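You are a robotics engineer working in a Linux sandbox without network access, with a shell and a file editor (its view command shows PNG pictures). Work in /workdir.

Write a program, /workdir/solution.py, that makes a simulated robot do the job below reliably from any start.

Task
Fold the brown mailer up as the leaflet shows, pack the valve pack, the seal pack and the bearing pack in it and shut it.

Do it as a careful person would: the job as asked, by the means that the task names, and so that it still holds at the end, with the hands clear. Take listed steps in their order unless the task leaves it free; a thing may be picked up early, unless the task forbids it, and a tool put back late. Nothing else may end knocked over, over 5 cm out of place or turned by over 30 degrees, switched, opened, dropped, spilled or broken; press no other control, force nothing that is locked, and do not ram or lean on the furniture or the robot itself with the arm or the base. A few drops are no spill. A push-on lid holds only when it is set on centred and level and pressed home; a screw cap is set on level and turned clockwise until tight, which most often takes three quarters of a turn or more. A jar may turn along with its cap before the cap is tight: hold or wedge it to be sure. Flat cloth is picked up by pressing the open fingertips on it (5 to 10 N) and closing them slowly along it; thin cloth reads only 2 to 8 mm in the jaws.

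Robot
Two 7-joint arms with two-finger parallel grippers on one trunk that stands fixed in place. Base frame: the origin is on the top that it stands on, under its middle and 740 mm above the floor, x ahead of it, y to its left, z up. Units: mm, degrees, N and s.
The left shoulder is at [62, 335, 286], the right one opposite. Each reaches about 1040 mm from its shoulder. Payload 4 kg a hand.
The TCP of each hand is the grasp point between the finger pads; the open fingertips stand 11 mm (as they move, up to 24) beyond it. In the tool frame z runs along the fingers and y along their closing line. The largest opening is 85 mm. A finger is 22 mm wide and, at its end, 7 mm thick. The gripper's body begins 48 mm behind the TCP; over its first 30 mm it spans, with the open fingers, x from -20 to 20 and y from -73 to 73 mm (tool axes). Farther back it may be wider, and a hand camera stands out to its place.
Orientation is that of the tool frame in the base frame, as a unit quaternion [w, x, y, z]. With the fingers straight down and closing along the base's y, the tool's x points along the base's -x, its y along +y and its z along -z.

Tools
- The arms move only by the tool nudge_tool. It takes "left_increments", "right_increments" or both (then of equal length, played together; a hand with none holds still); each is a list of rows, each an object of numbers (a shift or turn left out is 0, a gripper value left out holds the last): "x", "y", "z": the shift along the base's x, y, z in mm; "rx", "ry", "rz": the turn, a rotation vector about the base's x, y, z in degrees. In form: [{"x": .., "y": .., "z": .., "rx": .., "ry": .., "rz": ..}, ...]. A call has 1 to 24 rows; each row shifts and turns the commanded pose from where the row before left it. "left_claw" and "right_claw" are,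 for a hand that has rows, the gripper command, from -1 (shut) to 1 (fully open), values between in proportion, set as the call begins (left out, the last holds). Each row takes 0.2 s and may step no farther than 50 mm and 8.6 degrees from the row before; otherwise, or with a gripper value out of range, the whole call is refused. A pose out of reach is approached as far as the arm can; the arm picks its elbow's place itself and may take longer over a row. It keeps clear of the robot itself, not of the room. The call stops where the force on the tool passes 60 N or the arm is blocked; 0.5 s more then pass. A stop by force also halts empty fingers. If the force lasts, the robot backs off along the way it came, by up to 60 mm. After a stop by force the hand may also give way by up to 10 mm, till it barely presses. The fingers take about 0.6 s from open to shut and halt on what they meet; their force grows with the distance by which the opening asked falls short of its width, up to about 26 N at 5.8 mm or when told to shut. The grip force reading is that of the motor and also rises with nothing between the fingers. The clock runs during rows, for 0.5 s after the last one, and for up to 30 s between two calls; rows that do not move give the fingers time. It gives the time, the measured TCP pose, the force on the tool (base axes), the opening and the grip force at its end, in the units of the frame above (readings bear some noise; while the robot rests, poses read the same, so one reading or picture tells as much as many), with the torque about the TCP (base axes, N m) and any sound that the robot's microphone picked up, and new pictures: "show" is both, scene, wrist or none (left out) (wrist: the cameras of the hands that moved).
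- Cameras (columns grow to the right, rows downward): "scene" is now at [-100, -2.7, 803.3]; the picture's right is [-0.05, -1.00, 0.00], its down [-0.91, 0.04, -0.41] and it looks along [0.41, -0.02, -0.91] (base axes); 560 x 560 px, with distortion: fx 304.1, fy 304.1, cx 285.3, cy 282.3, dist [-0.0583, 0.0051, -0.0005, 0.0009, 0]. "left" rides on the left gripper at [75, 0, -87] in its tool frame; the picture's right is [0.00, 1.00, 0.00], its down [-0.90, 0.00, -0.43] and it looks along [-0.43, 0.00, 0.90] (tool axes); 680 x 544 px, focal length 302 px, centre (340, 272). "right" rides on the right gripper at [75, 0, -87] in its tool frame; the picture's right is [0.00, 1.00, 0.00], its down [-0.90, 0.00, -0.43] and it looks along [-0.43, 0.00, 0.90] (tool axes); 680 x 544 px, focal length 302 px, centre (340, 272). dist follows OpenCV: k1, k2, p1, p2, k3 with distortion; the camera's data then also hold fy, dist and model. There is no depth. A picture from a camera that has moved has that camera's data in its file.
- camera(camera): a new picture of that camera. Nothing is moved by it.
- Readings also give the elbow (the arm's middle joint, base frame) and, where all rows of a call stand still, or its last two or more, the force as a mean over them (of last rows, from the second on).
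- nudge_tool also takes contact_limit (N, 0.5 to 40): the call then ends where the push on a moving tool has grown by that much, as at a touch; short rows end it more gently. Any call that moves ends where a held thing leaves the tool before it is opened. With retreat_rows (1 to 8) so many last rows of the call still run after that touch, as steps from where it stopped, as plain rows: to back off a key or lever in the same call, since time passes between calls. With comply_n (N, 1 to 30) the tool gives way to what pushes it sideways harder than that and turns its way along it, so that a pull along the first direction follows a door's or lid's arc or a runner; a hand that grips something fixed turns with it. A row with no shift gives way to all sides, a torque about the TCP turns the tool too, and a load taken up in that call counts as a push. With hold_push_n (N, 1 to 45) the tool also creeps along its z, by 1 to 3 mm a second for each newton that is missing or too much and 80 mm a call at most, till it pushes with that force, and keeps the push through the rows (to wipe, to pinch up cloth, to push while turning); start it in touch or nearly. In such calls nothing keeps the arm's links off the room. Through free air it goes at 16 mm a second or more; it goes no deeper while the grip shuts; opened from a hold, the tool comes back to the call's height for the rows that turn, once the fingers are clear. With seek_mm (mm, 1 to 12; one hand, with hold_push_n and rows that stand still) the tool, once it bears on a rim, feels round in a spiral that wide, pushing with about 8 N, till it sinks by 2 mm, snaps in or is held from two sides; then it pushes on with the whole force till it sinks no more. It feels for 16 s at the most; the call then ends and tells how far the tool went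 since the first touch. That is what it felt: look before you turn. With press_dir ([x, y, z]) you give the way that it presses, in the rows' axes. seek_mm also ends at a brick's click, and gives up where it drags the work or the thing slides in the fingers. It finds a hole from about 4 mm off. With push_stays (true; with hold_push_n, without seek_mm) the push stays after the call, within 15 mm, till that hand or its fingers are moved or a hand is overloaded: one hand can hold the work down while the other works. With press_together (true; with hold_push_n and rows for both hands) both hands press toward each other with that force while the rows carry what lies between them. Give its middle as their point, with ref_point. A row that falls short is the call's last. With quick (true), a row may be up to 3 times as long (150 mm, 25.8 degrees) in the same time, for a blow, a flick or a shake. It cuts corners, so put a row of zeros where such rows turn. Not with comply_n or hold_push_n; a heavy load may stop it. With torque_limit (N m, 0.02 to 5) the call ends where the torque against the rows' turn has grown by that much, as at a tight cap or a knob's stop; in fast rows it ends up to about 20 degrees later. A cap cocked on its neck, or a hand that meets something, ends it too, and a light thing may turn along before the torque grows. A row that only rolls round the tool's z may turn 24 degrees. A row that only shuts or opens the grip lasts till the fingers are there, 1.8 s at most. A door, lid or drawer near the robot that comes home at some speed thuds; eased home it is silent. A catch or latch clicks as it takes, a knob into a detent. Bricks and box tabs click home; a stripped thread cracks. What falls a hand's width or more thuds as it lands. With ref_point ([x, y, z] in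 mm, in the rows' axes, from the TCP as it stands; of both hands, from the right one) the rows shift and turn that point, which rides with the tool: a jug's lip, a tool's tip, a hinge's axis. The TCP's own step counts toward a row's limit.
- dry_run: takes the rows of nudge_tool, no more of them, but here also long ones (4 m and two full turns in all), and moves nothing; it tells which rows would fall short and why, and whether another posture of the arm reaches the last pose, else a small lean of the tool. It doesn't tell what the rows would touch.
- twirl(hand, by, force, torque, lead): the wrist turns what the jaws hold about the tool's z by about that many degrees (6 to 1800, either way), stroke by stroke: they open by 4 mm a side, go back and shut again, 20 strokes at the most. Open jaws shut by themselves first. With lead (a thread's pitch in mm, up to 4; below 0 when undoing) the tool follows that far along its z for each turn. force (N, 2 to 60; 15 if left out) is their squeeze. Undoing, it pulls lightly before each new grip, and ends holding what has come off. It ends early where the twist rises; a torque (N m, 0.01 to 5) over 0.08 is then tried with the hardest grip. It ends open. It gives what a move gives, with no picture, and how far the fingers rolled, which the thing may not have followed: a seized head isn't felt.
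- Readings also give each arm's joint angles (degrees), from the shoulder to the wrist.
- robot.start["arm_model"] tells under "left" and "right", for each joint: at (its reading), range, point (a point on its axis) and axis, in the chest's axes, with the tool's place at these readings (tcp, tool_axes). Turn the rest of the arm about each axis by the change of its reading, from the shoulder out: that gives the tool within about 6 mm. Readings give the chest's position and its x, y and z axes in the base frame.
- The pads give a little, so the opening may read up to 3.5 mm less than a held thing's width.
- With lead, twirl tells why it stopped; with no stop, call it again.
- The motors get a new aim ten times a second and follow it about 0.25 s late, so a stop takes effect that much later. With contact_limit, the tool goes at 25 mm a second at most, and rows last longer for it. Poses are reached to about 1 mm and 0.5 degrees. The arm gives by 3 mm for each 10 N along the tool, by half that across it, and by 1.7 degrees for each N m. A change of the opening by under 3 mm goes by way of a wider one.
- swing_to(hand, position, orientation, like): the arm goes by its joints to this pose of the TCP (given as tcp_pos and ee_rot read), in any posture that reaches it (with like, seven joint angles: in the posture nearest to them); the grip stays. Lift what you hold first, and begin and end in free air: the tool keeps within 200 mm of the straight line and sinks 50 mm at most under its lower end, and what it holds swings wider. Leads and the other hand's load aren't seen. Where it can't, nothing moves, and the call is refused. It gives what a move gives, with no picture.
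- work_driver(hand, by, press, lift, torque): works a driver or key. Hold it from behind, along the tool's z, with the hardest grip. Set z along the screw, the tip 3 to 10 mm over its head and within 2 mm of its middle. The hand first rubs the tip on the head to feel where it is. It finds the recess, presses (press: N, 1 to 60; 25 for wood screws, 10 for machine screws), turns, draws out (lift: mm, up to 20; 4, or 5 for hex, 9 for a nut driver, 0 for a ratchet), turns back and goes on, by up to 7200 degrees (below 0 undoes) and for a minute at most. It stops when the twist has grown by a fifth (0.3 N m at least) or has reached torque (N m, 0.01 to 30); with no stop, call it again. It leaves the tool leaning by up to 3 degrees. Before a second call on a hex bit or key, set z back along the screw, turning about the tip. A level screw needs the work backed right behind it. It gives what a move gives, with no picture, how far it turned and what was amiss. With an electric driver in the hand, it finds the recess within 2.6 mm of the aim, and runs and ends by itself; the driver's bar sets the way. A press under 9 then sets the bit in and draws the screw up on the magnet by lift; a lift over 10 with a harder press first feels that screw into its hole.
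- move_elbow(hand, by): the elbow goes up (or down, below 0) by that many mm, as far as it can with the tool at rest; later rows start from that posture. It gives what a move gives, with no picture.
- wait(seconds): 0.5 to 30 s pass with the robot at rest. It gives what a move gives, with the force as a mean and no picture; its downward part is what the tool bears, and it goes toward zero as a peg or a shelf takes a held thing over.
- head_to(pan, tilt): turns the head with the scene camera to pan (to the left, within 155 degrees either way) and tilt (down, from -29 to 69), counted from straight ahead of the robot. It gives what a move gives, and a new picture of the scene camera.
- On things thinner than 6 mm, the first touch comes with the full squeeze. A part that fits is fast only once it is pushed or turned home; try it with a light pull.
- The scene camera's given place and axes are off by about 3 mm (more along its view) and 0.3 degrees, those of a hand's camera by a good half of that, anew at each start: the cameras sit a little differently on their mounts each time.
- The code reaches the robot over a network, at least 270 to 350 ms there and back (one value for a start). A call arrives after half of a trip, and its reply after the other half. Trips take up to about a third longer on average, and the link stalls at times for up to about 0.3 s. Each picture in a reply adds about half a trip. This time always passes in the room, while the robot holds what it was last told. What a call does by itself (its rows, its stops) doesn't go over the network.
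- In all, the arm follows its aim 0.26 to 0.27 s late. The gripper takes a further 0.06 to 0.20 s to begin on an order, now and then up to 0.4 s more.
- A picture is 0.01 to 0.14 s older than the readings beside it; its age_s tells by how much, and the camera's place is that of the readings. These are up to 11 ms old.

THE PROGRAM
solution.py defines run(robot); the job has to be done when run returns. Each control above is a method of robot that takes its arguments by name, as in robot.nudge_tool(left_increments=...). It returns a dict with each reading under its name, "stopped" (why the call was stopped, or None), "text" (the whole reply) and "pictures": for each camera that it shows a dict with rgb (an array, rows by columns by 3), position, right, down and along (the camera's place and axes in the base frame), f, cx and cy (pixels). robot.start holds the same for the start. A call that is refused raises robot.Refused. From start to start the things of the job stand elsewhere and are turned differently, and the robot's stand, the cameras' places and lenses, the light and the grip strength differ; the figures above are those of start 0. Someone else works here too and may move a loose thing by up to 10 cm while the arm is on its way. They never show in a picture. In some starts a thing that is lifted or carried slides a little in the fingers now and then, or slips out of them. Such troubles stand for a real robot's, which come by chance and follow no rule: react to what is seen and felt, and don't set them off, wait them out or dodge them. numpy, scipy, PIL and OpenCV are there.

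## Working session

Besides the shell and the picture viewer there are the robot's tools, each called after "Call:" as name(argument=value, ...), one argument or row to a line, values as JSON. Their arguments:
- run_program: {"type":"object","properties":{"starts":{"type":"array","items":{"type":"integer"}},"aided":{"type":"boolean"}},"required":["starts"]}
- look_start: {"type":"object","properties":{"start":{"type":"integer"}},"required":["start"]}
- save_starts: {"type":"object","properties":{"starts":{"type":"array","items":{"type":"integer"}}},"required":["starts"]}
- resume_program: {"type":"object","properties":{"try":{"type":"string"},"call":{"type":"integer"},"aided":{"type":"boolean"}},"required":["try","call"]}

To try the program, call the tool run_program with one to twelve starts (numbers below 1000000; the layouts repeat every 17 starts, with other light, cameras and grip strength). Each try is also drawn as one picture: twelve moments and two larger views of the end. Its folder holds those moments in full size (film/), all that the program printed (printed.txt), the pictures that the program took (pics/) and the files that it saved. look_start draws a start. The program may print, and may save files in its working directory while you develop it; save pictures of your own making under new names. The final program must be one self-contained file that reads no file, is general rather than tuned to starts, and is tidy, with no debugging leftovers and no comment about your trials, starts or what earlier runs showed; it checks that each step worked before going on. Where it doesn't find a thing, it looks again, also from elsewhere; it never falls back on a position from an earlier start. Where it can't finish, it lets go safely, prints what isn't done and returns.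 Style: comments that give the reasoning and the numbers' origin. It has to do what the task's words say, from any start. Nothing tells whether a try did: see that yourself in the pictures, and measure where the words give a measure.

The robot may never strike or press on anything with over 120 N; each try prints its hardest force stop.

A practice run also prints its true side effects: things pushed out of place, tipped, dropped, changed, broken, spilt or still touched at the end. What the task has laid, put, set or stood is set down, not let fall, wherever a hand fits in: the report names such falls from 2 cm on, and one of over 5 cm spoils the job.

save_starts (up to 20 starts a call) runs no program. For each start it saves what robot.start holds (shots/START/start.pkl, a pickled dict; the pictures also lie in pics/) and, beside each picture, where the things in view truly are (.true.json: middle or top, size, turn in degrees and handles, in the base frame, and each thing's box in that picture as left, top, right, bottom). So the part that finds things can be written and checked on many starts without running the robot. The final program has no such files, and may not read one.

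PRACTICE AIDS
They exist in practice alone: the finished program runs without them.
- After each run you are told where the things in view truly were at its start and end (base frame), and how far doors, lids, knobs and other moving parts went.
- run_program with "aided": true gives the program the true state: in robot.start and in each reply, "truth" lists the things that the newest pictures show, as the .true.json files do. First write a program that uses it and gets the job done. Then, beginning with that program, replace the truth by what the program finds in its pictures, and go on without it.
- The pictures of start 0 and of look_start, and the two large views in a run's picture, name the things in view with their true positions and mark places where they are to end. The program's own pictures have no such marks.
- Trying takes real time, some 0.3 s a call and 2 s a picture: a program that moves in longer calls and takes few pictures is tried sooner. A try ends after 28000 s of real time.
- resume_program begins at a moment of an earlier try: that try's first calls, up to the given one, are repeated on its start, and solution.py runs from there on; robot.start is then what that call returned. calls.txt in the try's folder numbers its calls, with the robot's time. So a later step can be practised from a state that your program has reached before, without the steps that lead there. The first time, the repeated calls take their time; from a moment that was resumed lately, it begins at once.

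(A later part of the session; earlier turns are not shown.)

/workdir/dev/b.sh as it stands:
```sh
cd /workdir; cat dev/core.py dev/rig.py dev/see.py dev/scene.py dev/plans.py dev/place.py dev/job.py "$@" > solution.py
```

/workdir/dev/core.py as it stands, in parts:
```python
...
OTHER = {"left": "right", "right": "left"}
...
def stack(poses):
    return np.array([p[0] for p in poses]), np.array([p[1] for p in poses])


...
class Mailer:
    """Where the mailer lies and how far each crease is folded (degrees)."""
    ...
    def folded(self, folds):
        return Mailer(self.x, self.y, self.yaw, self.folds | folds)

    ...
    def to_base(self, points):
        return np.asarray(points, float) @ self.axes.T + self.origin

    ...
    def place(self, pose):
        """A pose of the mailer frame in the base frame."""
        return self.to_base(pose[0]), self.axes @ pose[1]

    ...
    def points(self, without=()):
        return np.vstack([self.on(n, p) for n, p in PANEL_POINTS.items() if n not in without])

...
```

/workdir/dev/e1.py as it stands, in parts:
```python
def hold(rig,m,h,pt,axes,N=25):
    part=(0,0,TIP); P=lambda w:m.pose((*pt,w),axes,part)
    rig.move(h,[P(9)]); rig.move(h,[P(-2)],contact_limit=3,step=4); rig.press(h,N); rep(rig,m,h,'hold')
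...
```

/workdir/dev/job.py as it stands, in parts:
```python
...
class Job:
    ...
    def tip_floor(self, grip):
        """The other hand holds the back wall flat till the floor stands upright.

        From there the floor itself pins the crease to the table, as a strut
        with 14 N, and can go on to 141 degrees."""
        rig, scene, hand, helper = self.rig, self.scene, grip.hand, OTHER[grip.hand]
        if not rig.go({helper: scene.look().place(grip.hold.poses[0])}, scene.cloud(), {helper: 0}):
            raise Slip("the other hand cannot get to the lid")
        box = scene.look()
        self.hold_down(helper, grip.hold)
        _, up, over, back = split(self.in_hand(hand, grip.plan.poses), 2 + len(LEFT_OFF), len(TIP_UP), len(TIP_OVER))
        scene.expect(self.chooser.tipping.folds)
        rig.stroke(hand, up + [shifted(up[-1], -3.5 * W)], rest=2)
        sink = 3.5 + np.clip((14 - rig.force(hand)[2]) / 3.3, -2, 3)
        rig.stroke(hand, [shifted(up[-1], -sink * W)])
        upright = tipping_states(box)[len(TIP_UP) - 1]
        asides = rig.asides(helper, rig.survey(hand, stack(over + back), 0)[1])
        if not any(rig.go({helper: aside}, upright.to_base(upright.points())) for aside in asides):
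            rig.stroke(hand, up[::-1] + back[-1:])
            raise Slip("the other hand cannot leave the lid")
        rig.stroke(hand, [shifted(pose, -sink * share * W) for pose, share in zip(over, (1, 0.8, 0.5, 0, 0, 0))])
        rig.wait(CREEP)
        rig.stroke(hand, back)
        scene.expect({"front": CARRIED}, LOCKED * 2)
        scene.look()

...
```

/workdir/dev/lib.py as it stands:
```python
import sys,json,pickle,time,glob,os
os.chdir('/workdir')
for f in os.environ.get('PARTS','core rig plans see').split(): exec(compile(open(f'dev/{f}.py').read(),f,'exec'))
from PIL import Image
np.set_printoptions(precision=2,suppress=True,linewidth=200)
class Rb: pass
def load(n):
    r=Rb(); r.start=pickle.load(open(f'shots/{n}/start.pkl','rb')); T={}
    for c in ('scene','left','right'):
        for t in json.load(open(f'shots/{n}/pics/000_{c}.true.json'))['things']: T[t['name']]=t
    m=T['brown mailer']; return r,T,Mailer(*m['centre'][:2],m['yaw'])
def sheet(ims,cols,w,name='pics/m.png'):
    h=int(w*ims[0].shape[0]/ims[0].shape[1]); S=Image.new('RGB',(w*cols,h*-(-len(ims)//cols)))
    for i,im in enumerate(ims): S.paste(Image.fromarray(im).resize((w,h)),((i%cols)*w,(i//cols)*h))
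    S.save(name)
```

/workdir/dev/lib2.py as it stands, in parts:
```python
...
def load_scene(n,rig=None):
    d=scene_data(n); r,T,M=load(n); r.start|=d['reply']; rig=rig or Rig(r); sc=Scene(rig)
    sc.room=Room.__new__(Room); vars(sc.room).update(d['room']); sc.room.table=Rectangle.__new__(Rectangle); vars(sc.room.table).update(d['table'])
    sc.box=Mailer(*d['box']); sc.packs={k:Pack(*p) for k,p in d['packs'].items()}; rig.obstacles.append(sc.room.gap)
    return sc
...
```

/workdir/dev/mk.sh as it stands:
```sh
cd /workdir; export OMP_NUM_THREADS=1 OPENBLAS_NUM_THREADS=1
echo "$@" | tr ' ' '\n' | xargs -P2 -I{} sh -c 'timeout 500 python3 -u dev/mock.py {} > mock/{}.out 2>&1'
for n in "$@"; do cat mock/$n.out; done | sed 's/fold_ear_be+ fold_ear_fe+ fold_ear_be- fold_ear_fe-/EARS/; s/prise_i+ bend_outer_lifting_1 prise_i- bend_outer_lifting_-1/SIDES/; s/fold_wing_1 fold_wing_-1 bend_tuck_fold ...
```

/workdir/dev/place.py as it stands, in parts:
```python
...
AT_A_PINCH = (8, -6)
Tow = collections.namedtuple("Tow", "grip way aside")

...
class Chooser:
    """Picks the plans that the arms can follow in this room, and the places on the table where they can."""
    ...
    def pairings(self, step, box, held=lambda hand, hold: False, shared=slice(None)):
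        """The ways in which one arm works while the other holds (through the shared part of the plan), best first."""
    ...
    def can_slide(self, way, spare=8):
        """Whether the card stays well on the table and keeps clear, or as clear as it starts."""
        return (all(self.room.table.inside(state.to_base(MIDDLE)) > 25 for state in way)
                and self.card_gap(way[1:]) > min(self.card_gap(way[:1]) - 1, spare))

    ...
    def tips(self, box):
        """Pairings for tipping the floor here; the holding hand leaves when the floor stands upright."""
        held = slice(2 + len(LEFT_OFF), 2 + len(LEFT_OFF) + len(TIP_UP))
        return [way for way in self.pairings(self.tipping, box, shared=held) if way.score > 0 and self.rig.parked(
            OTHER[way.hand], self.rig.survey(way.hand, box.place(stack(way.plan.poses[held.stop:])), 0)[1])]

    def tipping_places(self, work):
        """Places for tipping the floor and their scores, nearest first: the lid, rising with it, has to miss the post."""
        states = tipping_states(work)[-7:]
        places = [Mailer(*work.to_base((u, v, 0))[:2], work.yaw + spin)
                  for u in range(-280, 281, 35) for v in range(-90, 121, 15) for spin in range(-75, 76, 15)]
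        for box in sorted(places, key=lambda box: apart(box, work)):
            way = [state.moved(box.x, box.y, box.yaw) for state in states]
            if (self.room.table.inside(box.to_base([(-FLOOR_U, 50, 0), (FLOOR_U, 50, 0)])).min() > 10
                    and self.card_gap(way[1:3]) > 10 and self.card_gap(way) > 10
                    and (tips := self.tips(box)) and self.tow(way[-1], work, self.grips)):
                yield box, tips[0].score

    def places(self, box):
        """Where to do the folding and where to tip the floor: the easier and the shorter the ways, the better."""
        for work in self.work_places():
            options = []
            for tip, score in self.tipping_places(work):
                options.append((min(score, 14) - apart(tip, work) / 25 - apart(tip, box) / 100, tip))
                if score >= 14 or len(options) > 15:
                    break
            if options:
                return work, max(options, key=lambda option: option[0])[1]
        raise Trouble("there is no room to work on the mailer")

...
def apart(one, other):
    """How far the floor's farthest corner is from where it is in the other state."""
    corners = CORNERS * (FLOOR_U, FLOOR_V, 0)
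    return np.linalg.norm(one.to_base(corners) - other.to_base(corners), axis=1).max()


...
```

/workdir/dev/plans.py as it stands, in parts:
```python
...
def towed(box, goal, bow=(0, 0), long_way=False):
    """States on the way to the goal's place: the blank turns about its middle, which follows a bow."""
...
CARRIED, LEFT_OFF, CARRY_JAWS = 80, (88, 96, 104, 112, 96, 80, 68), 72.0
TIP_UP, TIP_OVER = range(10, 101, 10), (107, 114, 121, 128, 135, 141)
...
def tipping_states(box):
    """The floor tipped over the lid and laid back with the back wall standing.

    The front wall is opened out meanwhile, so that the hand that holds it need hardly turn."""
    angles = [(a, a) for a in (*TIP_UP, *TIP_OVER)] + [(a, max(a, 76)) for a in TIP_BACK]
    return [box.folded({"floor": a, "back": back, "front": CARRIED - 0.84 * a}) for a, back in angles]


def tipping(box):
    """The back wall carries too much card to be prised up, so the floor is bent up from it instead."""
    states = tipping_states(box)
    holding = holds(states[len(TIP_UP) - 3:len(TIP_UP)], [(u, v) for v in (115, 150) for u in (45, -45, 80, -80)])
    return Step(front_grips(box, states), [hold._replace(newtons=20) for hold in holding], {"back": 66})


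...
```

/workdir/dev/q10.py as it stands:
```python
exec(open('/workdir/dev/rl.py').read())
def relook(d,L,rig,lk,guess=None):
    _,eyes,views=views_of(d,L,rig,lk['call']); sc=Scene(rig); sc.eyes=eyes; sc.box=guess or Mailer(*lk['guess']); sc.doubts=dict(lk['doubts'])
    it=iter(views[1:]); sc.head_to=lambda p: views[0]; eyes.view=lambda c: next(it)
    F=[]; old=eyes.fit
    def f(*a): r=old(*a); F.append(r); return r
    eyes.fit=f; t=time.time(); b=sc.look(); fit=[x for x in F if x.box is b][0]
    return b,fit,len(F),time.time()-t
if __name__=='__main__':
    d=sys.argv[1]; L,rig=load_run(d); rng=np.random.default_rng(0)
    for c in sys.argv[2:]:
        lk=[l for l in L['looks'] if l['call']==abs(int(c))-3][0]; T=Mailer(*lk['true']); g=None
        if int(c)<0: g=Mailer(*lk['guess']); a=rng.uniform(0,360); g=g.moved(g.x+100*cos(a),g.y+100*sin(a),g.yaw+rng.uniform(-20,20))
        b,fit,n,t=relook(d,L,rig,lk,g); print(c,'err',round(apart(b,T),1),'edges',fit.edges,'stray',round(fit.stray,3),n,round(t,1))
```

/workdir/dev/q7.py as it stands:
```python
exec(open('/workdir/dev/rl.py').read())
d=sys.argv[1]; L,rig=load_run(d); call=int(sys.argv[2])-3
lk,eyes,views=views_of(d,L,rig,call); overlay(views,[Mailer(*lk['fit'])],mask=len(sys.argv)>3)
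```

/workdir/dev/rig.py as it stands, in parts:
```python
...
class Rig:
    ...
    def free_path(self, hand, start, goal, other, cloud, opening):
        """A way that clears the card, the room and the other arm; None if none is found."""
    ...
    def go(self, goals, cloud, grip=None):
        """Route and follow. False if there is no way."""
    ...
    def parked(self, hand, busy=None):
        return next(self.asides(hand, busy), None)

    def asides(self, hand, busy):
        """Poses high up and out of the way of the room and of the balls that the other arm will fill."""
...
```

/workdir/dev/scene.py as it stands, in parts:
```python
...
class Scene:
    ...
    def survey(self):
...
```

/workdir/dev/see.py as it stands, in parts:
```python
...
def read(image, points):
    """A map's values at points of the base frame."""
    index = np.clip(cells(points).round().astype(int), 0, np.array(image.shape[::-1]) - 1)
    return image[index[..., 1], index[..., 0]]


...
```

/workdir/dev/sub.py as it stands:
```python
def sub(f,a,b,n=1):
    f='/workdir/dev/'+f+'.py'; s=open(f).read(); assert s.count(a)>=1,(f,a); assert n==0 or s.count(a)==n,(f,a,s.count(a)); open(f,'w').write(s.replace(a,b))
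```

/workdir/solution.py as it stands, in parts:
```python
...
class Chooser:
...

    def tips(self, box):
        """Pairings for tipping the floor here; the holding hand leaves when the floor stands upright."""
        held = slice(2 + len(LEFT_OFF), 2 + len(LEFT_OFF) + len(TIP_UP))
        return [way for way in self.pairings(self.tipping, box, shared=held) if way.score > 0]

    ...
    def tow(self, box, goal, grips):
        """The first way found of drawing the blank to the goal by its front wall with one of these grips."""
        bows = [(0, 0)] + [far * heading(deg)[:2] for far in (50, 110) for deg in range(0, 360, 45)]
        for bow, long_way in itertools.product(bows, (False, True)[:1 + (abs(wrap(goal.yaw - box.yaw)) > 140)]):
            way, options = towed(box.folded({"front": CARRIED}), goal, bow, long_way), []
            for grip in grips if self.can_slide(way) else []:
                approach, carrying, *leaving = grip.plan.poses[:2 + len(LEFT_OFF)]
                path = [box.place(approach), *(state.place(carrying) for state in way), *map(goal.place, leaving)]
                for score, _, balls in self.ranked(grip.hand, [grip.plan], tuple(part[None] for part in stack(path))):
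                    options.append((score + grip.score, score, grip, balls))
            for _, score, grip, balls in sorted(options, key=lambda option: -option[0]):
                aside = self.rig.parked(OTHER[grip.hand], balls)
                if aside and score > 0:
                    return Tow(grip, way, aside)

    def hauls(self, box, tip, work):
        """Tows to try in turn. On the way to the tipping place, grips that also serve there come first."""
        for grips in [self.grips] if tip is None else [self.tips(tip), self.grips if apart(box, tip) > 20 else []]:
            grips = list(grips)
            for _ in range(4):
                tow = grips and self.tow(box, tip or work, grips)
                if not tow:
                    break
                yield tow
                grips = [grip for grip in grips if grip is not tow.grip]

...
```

```bash
cd /workdir; cat > dev/q11.py <<'E'
exec(open('/workdir/dev/lib2.py').read())
sc=load_scene(6); rig=sc.rig; ch=Chooser(rig,sc.room)
tip=Mailer(*eval(sys.argv[1]))
print([(round(w.score),w.hand) for w in ch.pairings(ch.tipping,tip,shared=slice(9,19))])
for g in ch.tips(tip)[:8]:
    box=tip.folded({'front':58}); way=towed(box.folded({'front':80}),tip)
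    approach, carrying, *leaving = g.plan.poses[:2 + len(LEFT_OFF)]
    path=[box.place(approach), *(state.place(carrying) for state in way), *map(tip.place, leaving)]
    room,balls=rig.survey(g.hand,stack(path),72)
    print(round(g.score),g.hand,g.hold.poses[-1][0].round(),room.round(),rig.parked(OTHER[g.hand],balls),ch.can_slide(way))
E
python3 dev/q11.py "(347,143,93)"; tail -12 mock/6.txt | cut -c1-250
```

```text
[(0, 'left'), (-13, 'right'), (-26, 'left'), (-38, 'right')]
0 left [-80. 159.  30.] [38. 36. 36. 49. 61. 61. 59. 61. 36. 17.] (array([ 449.75, -240.02,  290.  ]), array([[ 0.05, -1.  , -0.  ],
       [-1.  , -0.05, -0.  ],
       [ 0.  ,  0.  , -1.  ]])) True
  grasp left (40,) lean(-30,-0,-u)@[1. 0. 8.] to [348. 460.   0.]
carry seal pack spare_places [10 27s]
  search [11 30s] 0 seal pack [376.  52.  -9.] (60, 45, 17) true None
  grasp left (45,) lean(-0,-0,+u)@[0. 0. 4.] to [572. 268.   0.]
swing [19 48s]
  way[22 63s] 3 right lean(-0,-18,-u)@[-112.  283.   17.] hold lean(-0,-22,-v)@[-80. 100.   8.]
prise front [25 76s]
  way[29 94s] 13 left lean(-15,-0,-v)@[ -23. -148.   15.] hold lean(12,-0,+v)@[-30.  52.   6.]
haul [35 110s]
drag [39 123s]
haul [43 134s]
  !! Trouble no arm can move the mailer [43 134s]
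```

```bash
cd /workdir; python3 - <<'E'
exec(open('dev/sub.py').read())
sub('place','def tips(self, box):','def tips(self, box, least=0):')
sub('place','if way.score > 0 and self.rig.parked(','if way.score > least and self.rig.parked(')
sub('place','[self.tips(tip), self.grips','[self.tips(tip, -12), self.grips')
sub('place','if aside and score > 0:','if aside and score > spare - 8:')
E
sh dev/mk.sh 6 16; sh dev/b.sh dev/dbg.py; python3 -c "import ast;ast.parse(open('solution.py').read())"
```

```text
start 6: valve-sp seal-sp swing prise_front haul drag tip_floor !!(the other hand cannot leave the lid)@47 !!(the other hand cannot leave the lid)@47 haul drag BOX valve-IN seal-IN bearing-IN FLAPS shut [210 650s] cpu 148
start 16: bearing-sp WALLS BOX valve-IN seal-IN bearing-IN FLAPS shut [194 601s] cpu 68
```

```bash
cd /workdir; grep -n "cannot leave" -B14 mock/6.txt | cut -c1-330 | head -18
```

```text
7-  grasp left (40,) lean(-30,-0,-u)@[1. 0. 8.] to [348. 460.   0.]
8-carry seal pack spare_places [10 27s]
9-  search [11 30s] 0 seal pack [376.  52.  -9.] (60, 45, 17) true None
10-  grasp left (45,) lean(-0,-0,+u)@[0. 0. 4.] to [572. 268.   0.]
11-swing [19 48s]
12-  way[22 63s] 3 right lean(-0,-18,-u)@[-112.  283.   17.] hold lean(-0,-22,-v)@[-80. 100.   8.]
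13-prise front [25 76s]
14-  way[29 94s] 13 left lean(-15,-0,-v)@[ -23. -148.   15.] hold lean(12,-0,+v)@[-30.  52.   6.]
15-haul [35 110s]
16-drag [39 123s]
17-  tip -10 right lean(-15,-10,+u)@[ 65. -72.  31.] hold lean(-0,22,-u)@[-80. 150.   7.]
18-tip_floor [40 127s]
19-   margins left [[36.9 33.7  3.8  3.8  4.2]] [[133.8  98.7  25.   25.  266.1]]
20-  route FAILED 11 {'left': array([436., 467., 290.])}
21:  !! Slip the other hand cannot leave the lid [47 152s]
22:  !! Slip the other hand cannot leave the lid [47 152s]
```

```bash
cd /workdir; python3 - <<'E'
exec(open('dev/sub.py').read())
s=open('dev/place.py').read()
a=s.index('    def tips(self'); b=s.index('    def tipping_places(')
s=s[:a]+'''    def tips(self, box, least=0):
        """Pairings for tipping the floor here; the holding hand leaves when the floor stands upright."""
        return [way for way in self.pairings(self.tipping, box, shared=HELD) if way.score > least and any(self.waits(box, way))]

    def waits(self, box, way):
        """Places for the holding hand to wait in while the other goes on tipping."""
        return self.rig.asides(OTHER[way.hand], self.rig.survey(way.hand, box.place(stack(way.plan.poses[HELD.stop:])), 0)[1])

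    def can_leave(self, box, way):
        """Whether the holding hand finds a way out past the upright floor and the other arm."""
        upright = tipping_states(box)[len(TIP_UP) - 1]
        other = self.rig.survey(way.hand, box.place(stack(way.plan.poses[HELD][-1:])), 0)[1]
        return any(self.rig.free_path(OTHER[way.hand], box.place(way.hold.poses[0]), aside, other, upright.to_base(upright.points()), 0)
                   for aside in itertools.islice(self.waits(box, way), 2))

'''+s[b:]
open('dev/place.py','w').write(s)
sub('place','''yield box, tips[0].score''','''yield box, tips[0]''')
sub('place','''            for tip, score in self.tipping_places(work):
                options.append((min(score, 14) - apart(tip, work) / 25 - apart(tip, box) / 100, tip))
                if score >= 14 or len(options) > 15:
                    break
            if options:
                return work, max(options, key=lambda option: option[0])[1]
''','''            for tip, way in self.tipping_places(work):
                options.append((min(way.score, 14) - apart(tip, work) / 25 - apart(tip, box) / 100, tip, way))
                if way.score >= 14 or len(options) > 24:
                    break
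            for _, tip, way in sorted(options, key=lambda option: -option[0])[:8]:
                if self.can_leave(tip, way):
                    return work, tip
''')
sub('place','''        for grips in [self.grips] if tip is None else [self.tips(tip, -12), self.grips if apart(box, tip) > 20 else []]:
            grips = list(grips)
            for _ in range(4):
                tow = grips and self.tow(box, tip or work, grips, AT_A_PINCH)
                if not tow:
                    break
                yield tow
''','''        for grips in [self.grips] if tip is None else [self.tips(tip, -12), self.grips if apart(box, tip) > 20 else []]:
            for _ in range(4):
                tow = grips and self.tow(box, tip or work, grips, AT_A_PINCH)
                if not tow:
                    break
                if not tow.grip.hold or self.can_leave(tip, tow.grip):
                    yield tow
''')
sub('place','''Tow = collections''','''# The poses of a tipping plan during which the other hand holds the back wall.
HELD = slice(2 + len(LEFT_OFF), 2 + len(LEFT_OFF) + len(TIP_UP))
Tow = collections''')
sub('place','''"""Places for tipping the floor and their scores,''','''"""Places for tipping the floor and the best way at each,''')
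sub('job','''        asides = rig.asides(helper, rig.survey(hand, stack(over + back), 0)[1])
        if not any(rig.go({helper: aside}, upright.to_base(upright.points())) for aside in asides):''','''        if not any(rig.go({helper: aside}, upright.to_base(upright.points())) for aside in self.chooser.waits(box, grip)):''')
E
sh dev/mk.sh 6 10 5 13; grep -h "^places\|  tip " mock/6.txt mock/10.txt mock/5.txt mock/13.txt
```

```text
start 6: valve-sp seal-sp swing prise_front haul drag haul drag tip_floor drag BOX valve-IN seal-IN bearing-IN FLAPS shut [218 679s] cpu 164
start 10: valve-sp seal-sp swing WALLS BOX valve-IN seal-IN bearing-IN FLAPS shut [209 649s] cpu 150
start 5: valve-sp seal-sp bearing-sp prise_front haul drag haul drag tip_floor drag BOX valve-IN seal-IN bearing-IN FLAPS shut [211 633s] cpu 95
start 13: seal-sp bearing-sp WALLS BOX valve-IN seal-IN bearing-IN FLAPS shut [203 618s] cpu 80
places [ 127. -138.  268.] [325  40  78] [347. 143.  93.] cpu 52
  tip 0 left lean(-15,-10,-u)@[ 65. -72.  31.] hold lean(-0,22,-u)@[-45. 150.   7.]
places [ 185. -153.  275.] [345   0  90] [375. -35. 105.] cpu 11
  tip 16 left lean(-0,-10,-u)@[ 30. -72.  31.] hold lean(-0,22,+u)@[ 80. 150.   7.]
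places [252. 397. 200.] [305 240  78] [429. 392.  93.] cpu 34
  tip 12 left lean(30,-9,+u)@[ 30. -72.  31.] hold lean(-0,12,+u)@[-80. 150.   6.]
places [246. 448. 213.] [285 160  78] [329. 365. 153.] cpu 25
  tip 15 left lean(-0,-10,-u)@[-65. -72.  31.] hold lean(-0,22,+v)@[ 45. 115.   8.]
```

```bash
cd /workdir; sh dev/b.sh dev/dbg.py
```

```text
(no output)
```

Call:
run_program(
  starts=[0,1,3,4,5,6,9,10,12,16],
  aided=true,
)

```text
start 0: the program ran to its end; ended at 735 s after 349 calls; force stops 0; side effects: none; picture: runs/050_start0/film.png
truly, at the start (base frame, mm): brown mailer middle [254.0, -21.0, 2.0], turned 81.0 degrees; valve pack middle [294.0, -363.0, 10.0], turned 155.0 degrees; brown mailer inside top [250.0, -20.0, 3.0], turned 81.0 degrees; seal pack middle [110.0, -218.0, 9.0], turned 10.0 degrees; bearing pack middle [166.0, 316.0, 9.0], turned 117.0 degrees; brown mailer right front ear middle [370.0, 98.0, 2.0], turned to -0.0 degrees (shut 90.0, open 0.0); brown mailer front wall middle [351.0, -35.0, 2.0], turned to 0.0 degrees (shut 90.0, open 0.0); brown mailer left front ear middle [330.0, -168.0, 2.0], turned to -0.0 degrees (shut 90.0, open 0.0); brown mailer right outer wall middle [275.0, 118.0, 2.0], turned to 0.0 degrees (shut 90.0, open 0.0); brown mailer right wall top middle [280.0, 152.0, 2.0], turned to 0.0 degrees (shut 90.0, open 0.0); brown mailer right inner wall middle [285.0, 186.0, 2.0], turned to 0.0 degrees (shut 90.0, open 0.0); brown mailer left inner wall middle [223.0, -228.0, 2.0], turned to 0.0 degrees (shut 90.0, open 0.0); brown mailer left wall top middle [228.0, -194.0, 2.0], turned to 0.0 degrees (shut 90.0, open 0.0); brown mailer left outer wall middle [233.0, -159.0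, 2.0], turned to 0.0 degrees (shut 90.0, open 0.0); brown mailer right back ear middle [178.0, 127.0, 2.0], turned to 0.0 degrees (shut 90.0, open 0.0); brown mailer back wall middle [157.0, -6.0, 2.0], turned to -0.0 degrees (shut 90.0, open 0.0)
truly, at the end (base frame, mm): brown mailer middle [323.0, -133.0, 2.0], turned 90.0 degrees; valve pack middle [294.0, -363.0, 10.0], turned 155.0 degrees; brown mailer inside top [319.0, -133.0, 3.0], turned 90.0 degrees; seal pack middle [107.0, -217.0, 9.0], turned 8.0 degrees; bearing pack middle [166.0, 316.0, 9.0], turned 117.0 degrees; brown mailer left inner wall middle [323.0, -304.0, 73.0], turned to 42.3 degrees (shut 90.0, open 0.0); brown mailer tuck flap middle [220.0, -133.0, 219.0], turned to 0.0 degrees (shut 90.0, open 0.0); brown mailer left front ear middle [369.0, -244.0, 38.0], turned to 77.7 degrees (shut 90.0, open 0.0); brown mailer left lid wing middle [234.0, -254.0, 129.0], turned to -0.1 degrees (shut 90.0, open 0.0); brown mailer front wall middle [398.0, -133.0, 32.0], turned to 75.4 degrees (shut 90.0, open 0.0); brown mailer left wall top middle [323.0, -295.0, 41.0], turned to -0.4 degrees (shut 90.0, open 0.0); brown mailer lid middle [235.0, -133.0, 128.0], turned to 1.5 degrees (shut 90.0, open 0.0); brown mailer left outer wall middle [323.0, -267.0, 20.0], turned to 35.9 degrees (shut 90.0, open 0.0); brown mailer left back ear middle [280.0, -243.0, 37.0], turned to 79.7 degrees (shut 90.0, open 0.0); brown mailer right inner wall middle [323.0, 56.0, 44.0], turned to 54.3 degrees (shut 90.0, open 0.0); brown mailer right lid wing middle [253.0, -23.0, 132.0], turned to 55.6 degrees (shut 90.0, open 0.0)
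truly, parts that move: brown mailer right front ear turns from 90 (shut) to 0 (open) degrees: -0 at the start, -1.8 to 145.3 on the way, 76.9 at the end; brown mailer front wall turns from 90 (shut) to 0 (open) degrees: 0 at the start, -38.3 to 135.3 on the way, 75.4 at the end; brown mailer left front ear turns from 90 (shut) to 0 (open) degrees: -0 at the start, -1.8 to 146.9 on the way, 77.7 at the end; brown mailer right outer wall turns from 90 (shut) to 0 (open) degrees: 0 at the start, -1.5 to 94.7 on the way, 11.8 at the end; brown mailer right wall top turns from 90 (shut) to 0 (open) degrees: 0 at the start, -1.4 to 9.7 on the way, 0.6 at the end; brown mailer right inner wall turns from 90 (shut) to 0 (open) degrees: 0 at the start, 0 to 103.1 on the way, 54.3 at the end; brown mailer left inner wall turns from 90 (shut) to 0 (open) degrees: 0 at the start, 0 to 100.9 on the way, 42.3 at the end; brown mailer left wall top turns from 90 (shut) to 0 (open) degrees: 0 at the start, -1.4 to 12.4 on the way, -0.4 at the end
Stopped: an inner wall does not stay in its slots. Not done: roll the inner walls into their slots; pack the three packs; fold the lid's wings and tuck flap; shut the lid.
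prise_i+ bend_outer_lifting_1 prise_i- bend_outer_lifting_-1 roll_1 roll_1 roll_1 roll_1 [349 734s] cpu 154

start 1: the program ran to its end; ended at 767 s after 369 calls; force stops 0; side effects: none; picture: runs/050_start1/film.png
truly, at the start (base frame, mm): brown mailer middle [286.0, 82.0, 2.0], turned 69.0 degrees; valve pack middle [309.0, -263.0, 10.0], turned 145.0 degrees; brown mailer inside top [282.0, 84.0, 3.0], turned 69.0 degrees; seal pack middle [124.0, -247.0, 9.0], turned -170.0 degrees; bearing pack middle [226.0, 462.0, 9.0], turned -44.0 degrees; brown mailer right front ear middle [426.0, 172.0, 2.0], turned to -0.0 degrees (shut 90.0, open 0.0); brown mailer right inner wall middle [363.0, 277.0, 2.0], turned to 0.0 degrees (shut 90.0, open 0.0); brown mailer right wall top middle [350.0, 245.0, 2.0], turned to 0.0 degrees (shut 90.0, open 0.0); brown mailer right outer wall middle [337.0, 213.0, 2.0], turned to 0.0 degrees (shut 90.0, open 0.0); brown mailer front wall middle [377.0, 47.0, 2.0], turned to 0.0 degrees (shut 90.0, open 0.0); brown mailer left front ear middle [327.0, -79.0, 2.0], turned to -0.0 degrees (shut 90.0, open 0.0); brown mailer right back ear middle [245.0, 243.0, 2.0], turned to 0.0 degrees (shut 90.0, open 0.0); brown mailer left outer wall middle [235.0, -48.0, 2.0], turned to 0.0 degrees (shut 90.0, open 0.0); brown mailer left wall top middle [222.0, -80.0, 2.0], turned to 0.0 degrees (shut 90.0, open 0.0); brown mailer left inner wall middle [210.0, -112.0, 2.0], turned to 0.0 degrees (shut 90.0, open 0.0); brown mailer back wall middle [195.0, 118.0, 2.0], turned to -0.0 degrees (shut 90.0, open 0.0)
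truly, at the end (base frame, mm): brown mailer middle [369.0, -108.0, 2.0], turned 94.0 degrees; valve pack middle [378.0, -372.0, 10.0], turned 173.0 degrees; brown mailer inside top [366.0, -109.0, 3.0], turned 94.0 degrees; seal pack middle [124.0, -247.0, 9.0], turned -170.0 degrees; bearing pack middle [226.0, 462.0, 9.0], turned -44.0 degrees; brown mailer left lid wing middle [288.0, -235.0, 129.0], turned to -0.1 degrees (shut 90.0, open 0.0); brown mailer left inner wall middle [382.0, -274.0, 75.0], turned to 48.4 degrees (shut 90.0, open 0.0); brown mailer tuck flap middle [263.0, -116.0, 219.0], turned to 0.0 degrees (shut 90.0, open 0.0); brown mailer left front ear middle [423.0, -216.0, 38.0], turned to 76.7 degrees (shut 90.0, open 0.0); brown mailer left wall top middle [382.0, -269.0, 42.0], turned to 0.1 degrees (shut 90.0, open 0.0); brown mailer lid middle [280.0, -115.0, 127.0], turned to 0.7 degrees (shut 90.0, open 0.0); brown mailer left outer wall middle [380.0, -241.0, 21.0], turned to 37.5 degrees (shut 90.0, open 0.0); brown mailer left back ear middle [335.0, -222.0, 37.0], turned to 79.7 degrees (shut 90.0, open 0.0); brown mailer front wall middle [443.0, -103.0, 32.0], turned to 76.6 degrees (shut 90.0, open 0.0); brown mailer right inner wall middle [357.0, 61.0, 48.0], turned to 73.3 degrees (shut 90.0, open 0.0); brown mailer back wall middle [297.0, -114.0, 33.0], turned to 79.0 degrees (shut 90.0, open 0.0)
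truly, parts that move: brown mailer right front ear turns from 90 (shut) to 0 (open) degrees: -0 at the start, -4.7 to 142.6 on the way, 58.1 at the end; brown mailer right inner wall turns from 90 (shut) to 0 (open) degrees: 0 at the start, 0 to 139.2 on the way, 73.3 at the end; brown mailer right wall top turns from 90 (shut) to 0 (open) degrees: 0 at the start, -2 to 71.1 on the way, 15.9 at the end; brown mailer right outer wall turns from 90 (shut) to 0 (open) degrees: 0 at the start, -1.7 to 94 on the way, 11.9 at the end; brown mailer front wall turns from 90 (shut) to 0 (open) degrees: 0 at the start, -39 to 137.1 on the way, 76.6 at the end; brown mailer left front ear turns from 90 (shut) to 0 (open) degrees: -0 at the start, -4.7 to 144.2 on the way, 76.7 at the end; brown mailer right back ear turns from 90 (shut) to 0 (open) degrees: 0 at the start, 0 to 150.4 on the way, 62.3 at the end; brown mailer left outer wall turns from 90 (shut) to 0 (open) degrees: 0 at the start, -1.8 to 96.1 on the way, 37.5 at the end
Stopped: an inner wall does not stay in its slots. Not done: roll the inner walls into their slots; pack the three packs; fold the lid's wings and tuck flap; shut the lid.
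prise_i+ bend_outer_lifting_1 prise_i- bend_outer_lifting_-1 roll_1 roll_1 roll_1 roll_1 [369 767s] cpu 166

start 3: the program ran to its end; ended at 914 s after 452 calls; force stops 0; side effects: none; picture: runs/050_start3/film.png
truly, at the start (base frame, mm): brown mailer middle [221.0, 333.0, 2.0], turned 111.0 degrees; valve pack middle [210.0, -64.0, 10.0], turned 154.0 degrees; brown mailer inside top [218.0, 331.0, 3.0], turned 111.0 degrees; seal pack middle [130.0, 55.0, 9.0], turned 161.0 degrees; bearing pack middle [66.0, 654.0, 9.0], turned 27.0 degrees; brown mailer left inner wall middle [297.0, 138.0, 2.0], turned to 0.0 degrees (shut 90.0, open 0.0); brown mailer left wall top middle [285.0, 170.0, 2.0], turned to 0.0 degrees (shut 90.0, open 0.0); brown mailer right front ear middle [262.0, 493.0, 2.0], turned to -0.0 degrees (shut 90.0, open 0.0); brown mailer left outer wall middle [272.0, 202.0, 2.0], turned to 0.0 degrees (shut 90.0, open 0.0); brown mailer left front ear middle [360.0, 242.0, 2.0], turned to -0.0 degrees (shut 90.0, open 0.0); brown mailer left back ear middle [180.0, 172.0, 2.0], turned to 0.0 degrees (shut 90.0, open 0.0); brown mailer front wall middle [312.0, 368.0, 2.0], turned to 0.0 degrees (shut 90.0, open 0.0); brown mailer right outer wall middle [170.0, 463.0, 2.0], turned to 0.0 degrees (shut 90.0, open 0.0); brown mailer left lid wing middle [83.0, 149.0, 2.0], turned to 0.0 degrees (shut 90.0, open 0.0)
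truly, at the end (base frame, mm): brown mailer left wall top middle [335.0, -121.0, 65.0], turned to 86.0 degrees (shut 90.0, open 0.0); brown mailer left front ear middle [372.0, -120.0, 32.0], turned to 89.6 degrees (shut 90.0, open 0.0); brown mailer right wall top middle [329.0, 89.0, 65.0], turned to 87.7 degrees (shut 90.0, open 0.0); brown mailer left outer wall middle [335.0, -125.0, 33.0], turned to 89.6 degrees (shut 90.0, open 0.0); brown mailer left lid wing middle [335.0, -111.0, 39.0], turned to 95.4 degrees (shut 90.0, open 0.0); brown mailer left inner wall middle [334.0, -118.0, 34.0], turned to 93.4 degrees (shut 90.0, open 0.0); brown mailer right front ear middle [366.0, 90.0, 32.0], turned to 89.6 degrees (shut 90.0, open 0.0); brown mailer right outer wall middle [329.0, 92.0, 33.0], turned to 89.6 degrees (shut 90.0, open 0.0); brown mailer right lid wing middle [330.0, 79.0, 39.0], turned to 95.4 degrees (shut 90.0, open 0.0); brown mailer right inner wall middle [329.0, 85.0, 34.0], turned to 91.6 degrees (shut 90.0, open 0.0); brown mailer lid middle [331.0, -16.0, 62.0], turned to 90.8 degrees (shut 90.0, open 0.0); brown mailer front wall middle [399.0, -14.0, 33.0], turned to 89.1 degrees (shut 90.0, open 0.0); brown mailer tuck flap middle [396.0, -14.0, 32.0], turned to 88.8 degrees (shut 90.0, open 0.0); brown mailer back wall middle [266.0, -18.0, 33.0], turned to 91.2 degrees (shut 90.0, open 0.0)
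truly, parts that move: brown mailer left inner wall turns from 90 (shut) to 0 (open) degrees: 0 at the start, 0 to 134.3 on the way, 93.4 at the end; brown mailer left wall top turns from 90 (shut) to 0 (open) degrees: 0 at the start, -1.6 to 87.4 on the way, 86 at the end; brown mailer right front ear turns from 90 (shut) to 0 (open) degrees: -0 at the start, -3.2 to 146.2 on the way, 89.6 at the end; brown mailer left outer wall turns from 90 (shut) to 0 (open) degrees: 0 at the start, -1.9 to 96.6 on the way, 89.6 at the end; brown mailer left front ear turns from 90 (shut) to 0 (open) degrees: -0 at the start, -3.2 to 143.8 on the way, 89.6 at the end; brown mailer left back ear turns from 90 (shut) to 0 (open) degrees: 0 at the start, 0 to 146.7 on the way, 89.5 at the end; brown mailer front wall turns from 90 (shut) to 0 (open) degrees: 0 at the start, -39.5 to 136.2 on the way, 89.1 at the end; brown mailer right outer wall turns from 90 (shut) to 0 (open) degrees: 0 at the start, -2 to 96.4 on the way, 89.6 at the end
carry_seal_berths carry_bearing_berths fold_wing_1 fold_wing_-1 bend_tuck_folding shut shut shut [452 914s] cpu 176

start 4: the program ran to its end; ended at 708 s after 338 calls; force stops 0; side effects: none; picture: runs/050_start4/film.png
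truly, at the start (base frame, mm): brown mailer middle [187.0, 92.0, 2.0], turned 100.0 degrees; valve pack middle [141.0, -209.0, 10.0], turned -161.0 degrees; brown mailer inside top [183.0, 92.0, 3.0], turned 100.0 degrees; seal pack middle [201.0, -358.0, 9.0], turned -116.0 degrees; bearing pack middle [213.0, 423.0, 9.0], turned -112.0 degrees; brown mailer left front ear middle [305.0, -24.0, 2.0], turned to -0.0 degrees (shut 90.0, open 0.0); brown mailer left inner wall middle [222.0, -114.0, 2.0], turned to 0.0 degrees (shut 90.0, open 0.0); brown mailer left wall top middle [216.0, -80.0, 2.0], turned to 0.0 degrees (shut 90.0, open 0.0); brown mailer right front ear middle [260.0, 241.0, 2.0], turned to -0.0 degrees (shut 90.0, open 0.0); brown mailer left outer wall middle [211.0, -46.0, 2.0], turned to 0.0 degrees (shut 90.0, open 0.0); brown mailer front wall middle [283.0, 109.0, 2.0], turned to 0.0 degrees (shut 90.0, open 0.0); brown mailer right outer wall middle [163.0, 230.0, 2.0], turned to 0.0 degrees (shut 90.0, open 0.0); brown mailer right wall top middle [157.0, 265.0, 2.0], turned to 0.0 degrees (shut 90.0, open 0.0); brown mailer right inner wall middle [152.0, 298.0, 2.0], turned to 0.0 degrees (shut 90.0, open 0.0); brown mailer left back ear middle [114.0, -57.0, 2.0], turned to 0.0 degrees (shut 90.0, open 0.0)
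truly, at the end (base frame, mm): brown mailer middle [325.0, 2.0, 2.0], turned 92.0 degrees; valve pack middle [141.0, -209.0, 10.0], turned -161.0 degrees; brown mailer inside top [321.0, 2.0, 3.0], turned 92.0 degrees; seal pack middle [201.0, -358.0, 9.0], turned -116.0 degrees; bearing pack middle [213.0, 423.0, 9.0], turned -112.0 degrees; brown mailer left inner wall middle [331.0, -165.0, 74.0], turned to 47.5 degrees (shut 90.0, open 0.0); brown mailer right inner wall middle [319.0, 166.0, 48.0], turned to 76.0 degrees (shut 90.0, open 0.0); brown mailer right front ear middle [367.0, 117.0, 38.0], turned to 75.0 degrees (shut 90.0, open 0.0); brown mailer left wall top middle [331.0, -159.0, 41.0], turned to 0.0 degrees (shut 90.0, open 0.0); brown mailer left lid wing middle [237.0, -121.0, 128.0], turned to -0.2 degrees (shut 90.0, open 0.0); brown mailer left front ear middle [375.0, -108.0, 38.0], turned to 75.0 degrees (shut 90.0, open 0.0); brown mailer right lid wing middle [228.0, 119.0, 128.0], turned to -1.2 degrees (shut 90.0, open 0.0); brown mailer right wall top middle [319.0, 175.0, 17.0], turned to 24.2 degrees (shut 90.0, open 0.0); brown mailer left outer wall middle [330.0, -131.0, 21.0], turned to 36.9 degrees (shut 90.0, open 0.0); brown mailer right outer wall middle [320.0, 142.0, 8.0], turned to 12.1 degrees (shut 90.0, open 0.0); brown mailer right back ear middle [276.0, 116.0, 37.0], turned to 70.3 degrees (shut 90.0, open 0.0)
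truly, parts that move: brown mailer left front ear turns from 90 (shut) to 0 (open) degrees: -0 at the start, -4.3 to 145.8 on the way, 75 at the end; brown mailer left inner wall turns from 90 (shut) to 0 (open) degrees: 0 at the start, 0 to 106.2 on the way, 47.5 at the end; brown mailer left wall top turns from 90 (shut) to 0 (open) degrees: 0 at the start, -1.6 to 6.9 on the way, 0 at the end; brown mailer right front ear turns from 90 (shut) to 0 (open) degrees: -0 at the start, -4.3 to 142.2 on the way, 75 at the end; brown mailer left outer wall turns from 90 (shut) to 0 (open) degrees: 0 at the start, -1.8 to 95.7 on the way, 36.9 at the end; brown mailer front wall turns from 90 (shut) to 0 (open) degrees: 0 at the start, -39.4 to 136.8 on the way, 92 at the end; brown mailer right outer wall turns from 90 (shut) to 0 (open) degrees: 0 at the start, -1.8 to 94.7 on the way, 12.1 at the end; brown mailer right wall top turns from 90 (shut) to 0 (open) degrees: 0 at the start, -1.7 to 71.2 on the way, 24.2 at the end
Stopped: an inner wall does not stay in its slots. Not done: roll the inner walls into their slots; pack the three packs; fold the lid's wings and tuck flap; shut the lid.
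prise_i+ bend_outer_lifting_1 prise_i- bend_outer_lifting_-1 roll_1 roll_1 roll_1 roll_1 [338 708s] cpu 171

start 5: the program ran to its end; ended at 577 s after 295 calls; force stops 0; side effects: none; picture: runs/050_start5/film.png
truly, at the start (base frame, mm): brown mailer middle [253.0, 398.0, 2.0], turned -160.0 degrees; valve pack middle [508.0, 626.0, 10.0], turned -87.0 degrees; brown mailer inside top [254.0, 394.0, 3.0], turned -160.0 degrees; seal pack middle [574.0, 382.0, 9.0], turned -91.0 degrees; bearing pack middle [90.0, 158.0, 9.0], turned 1.0 degrees; leaflet middle [526.0, 15.0, 133.0], turned -129.0 degrees; brown mailer left wall top middle [417.0, 457.0, 2.0], turned to 0.0 degrees (shut 90.0, open 0.0); brown mailer left inner wall middle [450.0, 469.0, 2.0], turned to 0.0 degrees (shut 90.0, open 0.0); brown mailer left outer wall middle [385.0, 445.0, 2.0], turned to 0.0 degrees (shut 90.0, open 0.0); brown mailer tuck flap middle [351.0, 128.0, 2.0], turned to -0.0 degrees (shut 90.0, open 0.0); brown mailer left back ear middle [413.0, 353.0, 2.0], turned to 0.0 degrees (shut 90.0, open 0.0); brown mailer left front ear middle [347.0, 535.0, 2.0], turned to -0.0 degrees (shut 90.0, open 0.0); brown mailer lid middle [319.0, 215.0, 2.0], turned to -0.0 degrees (shut 90.0, open 0.0); brown mailer left lid wing middle [433.0, 254.0, 2.0], turned to 0.0 degrees (shut 90.0, open 0.0); brown mailer back wall middle [286.0, 306.0, 2.0], turned to -0.0 degrees (shut 90.0, open 0.0); brown mailer front wall middle [220.0, 490.0, 2.0], turned to 0.0 degrees (shut 90.0, open 0.0)
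truly, at the end (base frame, mm): brown mailer middle [283.0, 244.0, 2.0], turned 76.0 degrees; valve pack middle [508.0, 626.0, 10.0], turned -87.0 degrees; brown mailer inside top [279.0, 245.0, 3.0], turned 76.0 degrees; seal pack middle [633.0, 396.0, 9.0], turned -174.0 degrees; bearing pack middle [154.0, -76.0, 9.0], turned 103.0 degrees; leaflet middle [526.0, 15.0, 133.0], turned -129.0 degrees; brown mailer front wall middle [358.0, 225.0, 31.0], turned to 69.7 degrees (shut 90.0, open 0.0); brown mailer right front ear middle [358.0, 341.0, 40.0], turned to 75.0 degrees (shut 90.0, open 0.0); brown mailer right inner wall middle [320.0, 395.0, 84.0], turned to 43.7 degrees (shut 90.0, open 0.0); brown mailer left front ear middle [305.0, 126.0, 40.0], turned to 80.9 degrees (shut 90.0, open 0.0); brown mailer right wall top middle [319.0, 393.0, 50.0], turned to -0.3 degrees (shut 90.0, open 0.0); brown mailer tuck flap middle [143.0, 278.0, 208.0], turned to -1.0 degrees (shut 90.0, open 0.0); brown mailer left inner wall middle [235.0, 50.0, 24.0], turned to 46.0 degrees (shut 90.0, open 0.0); brown mailer lid middle [175.0, 270.0, 121.0], turned to 0.6 degrees (shut 90.0, open 0.0); brown mailer right outer wall middle [314.0, 370.0, 25.0], turned to 46.9 degrees (shut 90.0, open 0.0); brown mailer right lid wing middle [203.0, 387.0, 123.0], turned to 0.4 degrees (shut 90.0, open 0.0)
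truly, parts that move: brown mailer left wall top turns from 90 (shut) to 0 (open) degrees: 0 at the start, -0.2 to 12.4 on the way, 0 at the end; brown mailer left inner wall turns from 90 (shut) to 0 (open) degrees: 0 at the start, -0.1 to 94.3 on the way, 46 at the end; brown mailer left outer wall turns from 90 (shut) to 0 (open) degrees: 0 at the start, -3.2 to 9.7 on the way, 0 at the end; brown mailer tuck flap turns from 90 (shut) to 0 (open) degrees: -0 at the start, -1 to -0 on the way, -1 at the end; brown mailer left back ear turns from 90 (shut) to 0 (open) degrees: 0 at the start, -0.2 to 160.7 on the way, 89.5 at the end; brown mailer left front ear turns from 90 (shut) to 0 (open) degrees: -0 at the start, -4.9 to 152.8 on the way, 80.9 at the end; brown mailer lid turns from 90 (shut) to 0 (open) degrees: -0 at the start, -0.2 to 5.8 on the way, 0.6 at the end; brown mailer left lid wing turns from 90 (shut) to 0 (open) degrees: 0 at the start, -1.5 to 3.2 on the way, -1.4 at the end
Stopped: an outer wall does not stay up. Not done: raise the outer walls; roll the inner walls into their slots; pack the three packs; fold the lid's wings and tuck flap; shut the lid.
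bend_outer_lifting_-1 !!(the arms find no way to work together)@281 bend_outer_lifting_-1 !!(the arms find no way to work together)@284 bend_outer_lifting_-1 !!(the arms find no way to work together)@287 bend_outer_lifting_-1 !!(the arms find no way to work together)@290 [295 577s] cpu 167

start 6: the program ran to its end; ended at 779 s after 282 calls; force stops 0; side effects: none; picture: runs/050_start6/film.png
truly, at the start (base frame, mm): brown mailer middle [128.0, -138.0, 2.0], turned -92.0 degrees; valve pack middle [91.0, 211.0, 10.0], turned 97.0 degrees; brown mailer inside top [132.0, -139.0, 3.0], turned -92.0 degrees; seal pack middle [377.0, 52.0, 9.0], turned 171.0 degrees; bearing pack middle [250.0, -430.0, 9.0], turned 32.0 degrees; brown mailer left lid wing middle [328.0, -24.0, 2.0], turned to 0.0 degrees (shut 90.0, open 0.0); leaflet middle [572.0, -74.0, 133.0], turned -90.0 degrees; brown mailer tuck flap middle [415.0, -148.0, 2.0], turned to -0.0 degrees (shut 90.0, open 0.0); brown mailer lid middle [322.0, -145.0, 2.0], turned to -0.0 degrees (shut 90.0, open 0.0); brown mailer left back ear middle [229.0, -7.0, 2.0], turned to 0.0 degrees (shut 90.0, open 0.0); brown mailer back wall middle [226.0, -142.0, 2.0], turned to -0.0 degrees (shut 90.0, open 0.0); brown mailer left outer wall middle [133.0, 2.0, 2.0], turned to 0.0 degrees (shut 90.0, open 0.0); brown mailer left wall top middle [134.0, 36.0, 2.0], turned to 0.0 degrees (shut 90.0, open 0.0); brown mailer left inner wall middle [135.0, 71.0, 2.0], turned to 0.0 degrees (shut 90.0, open 0.0); brown mailer right lid wing middle [320.0, -265.0, 2.0], turned to 0.0 degrees (shut 90.0, open 0.0); brown mailer right back ear middle [220.0, -276.0, 2.0], turned to 0.0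 degrees (shut 90.0, open 0.0)
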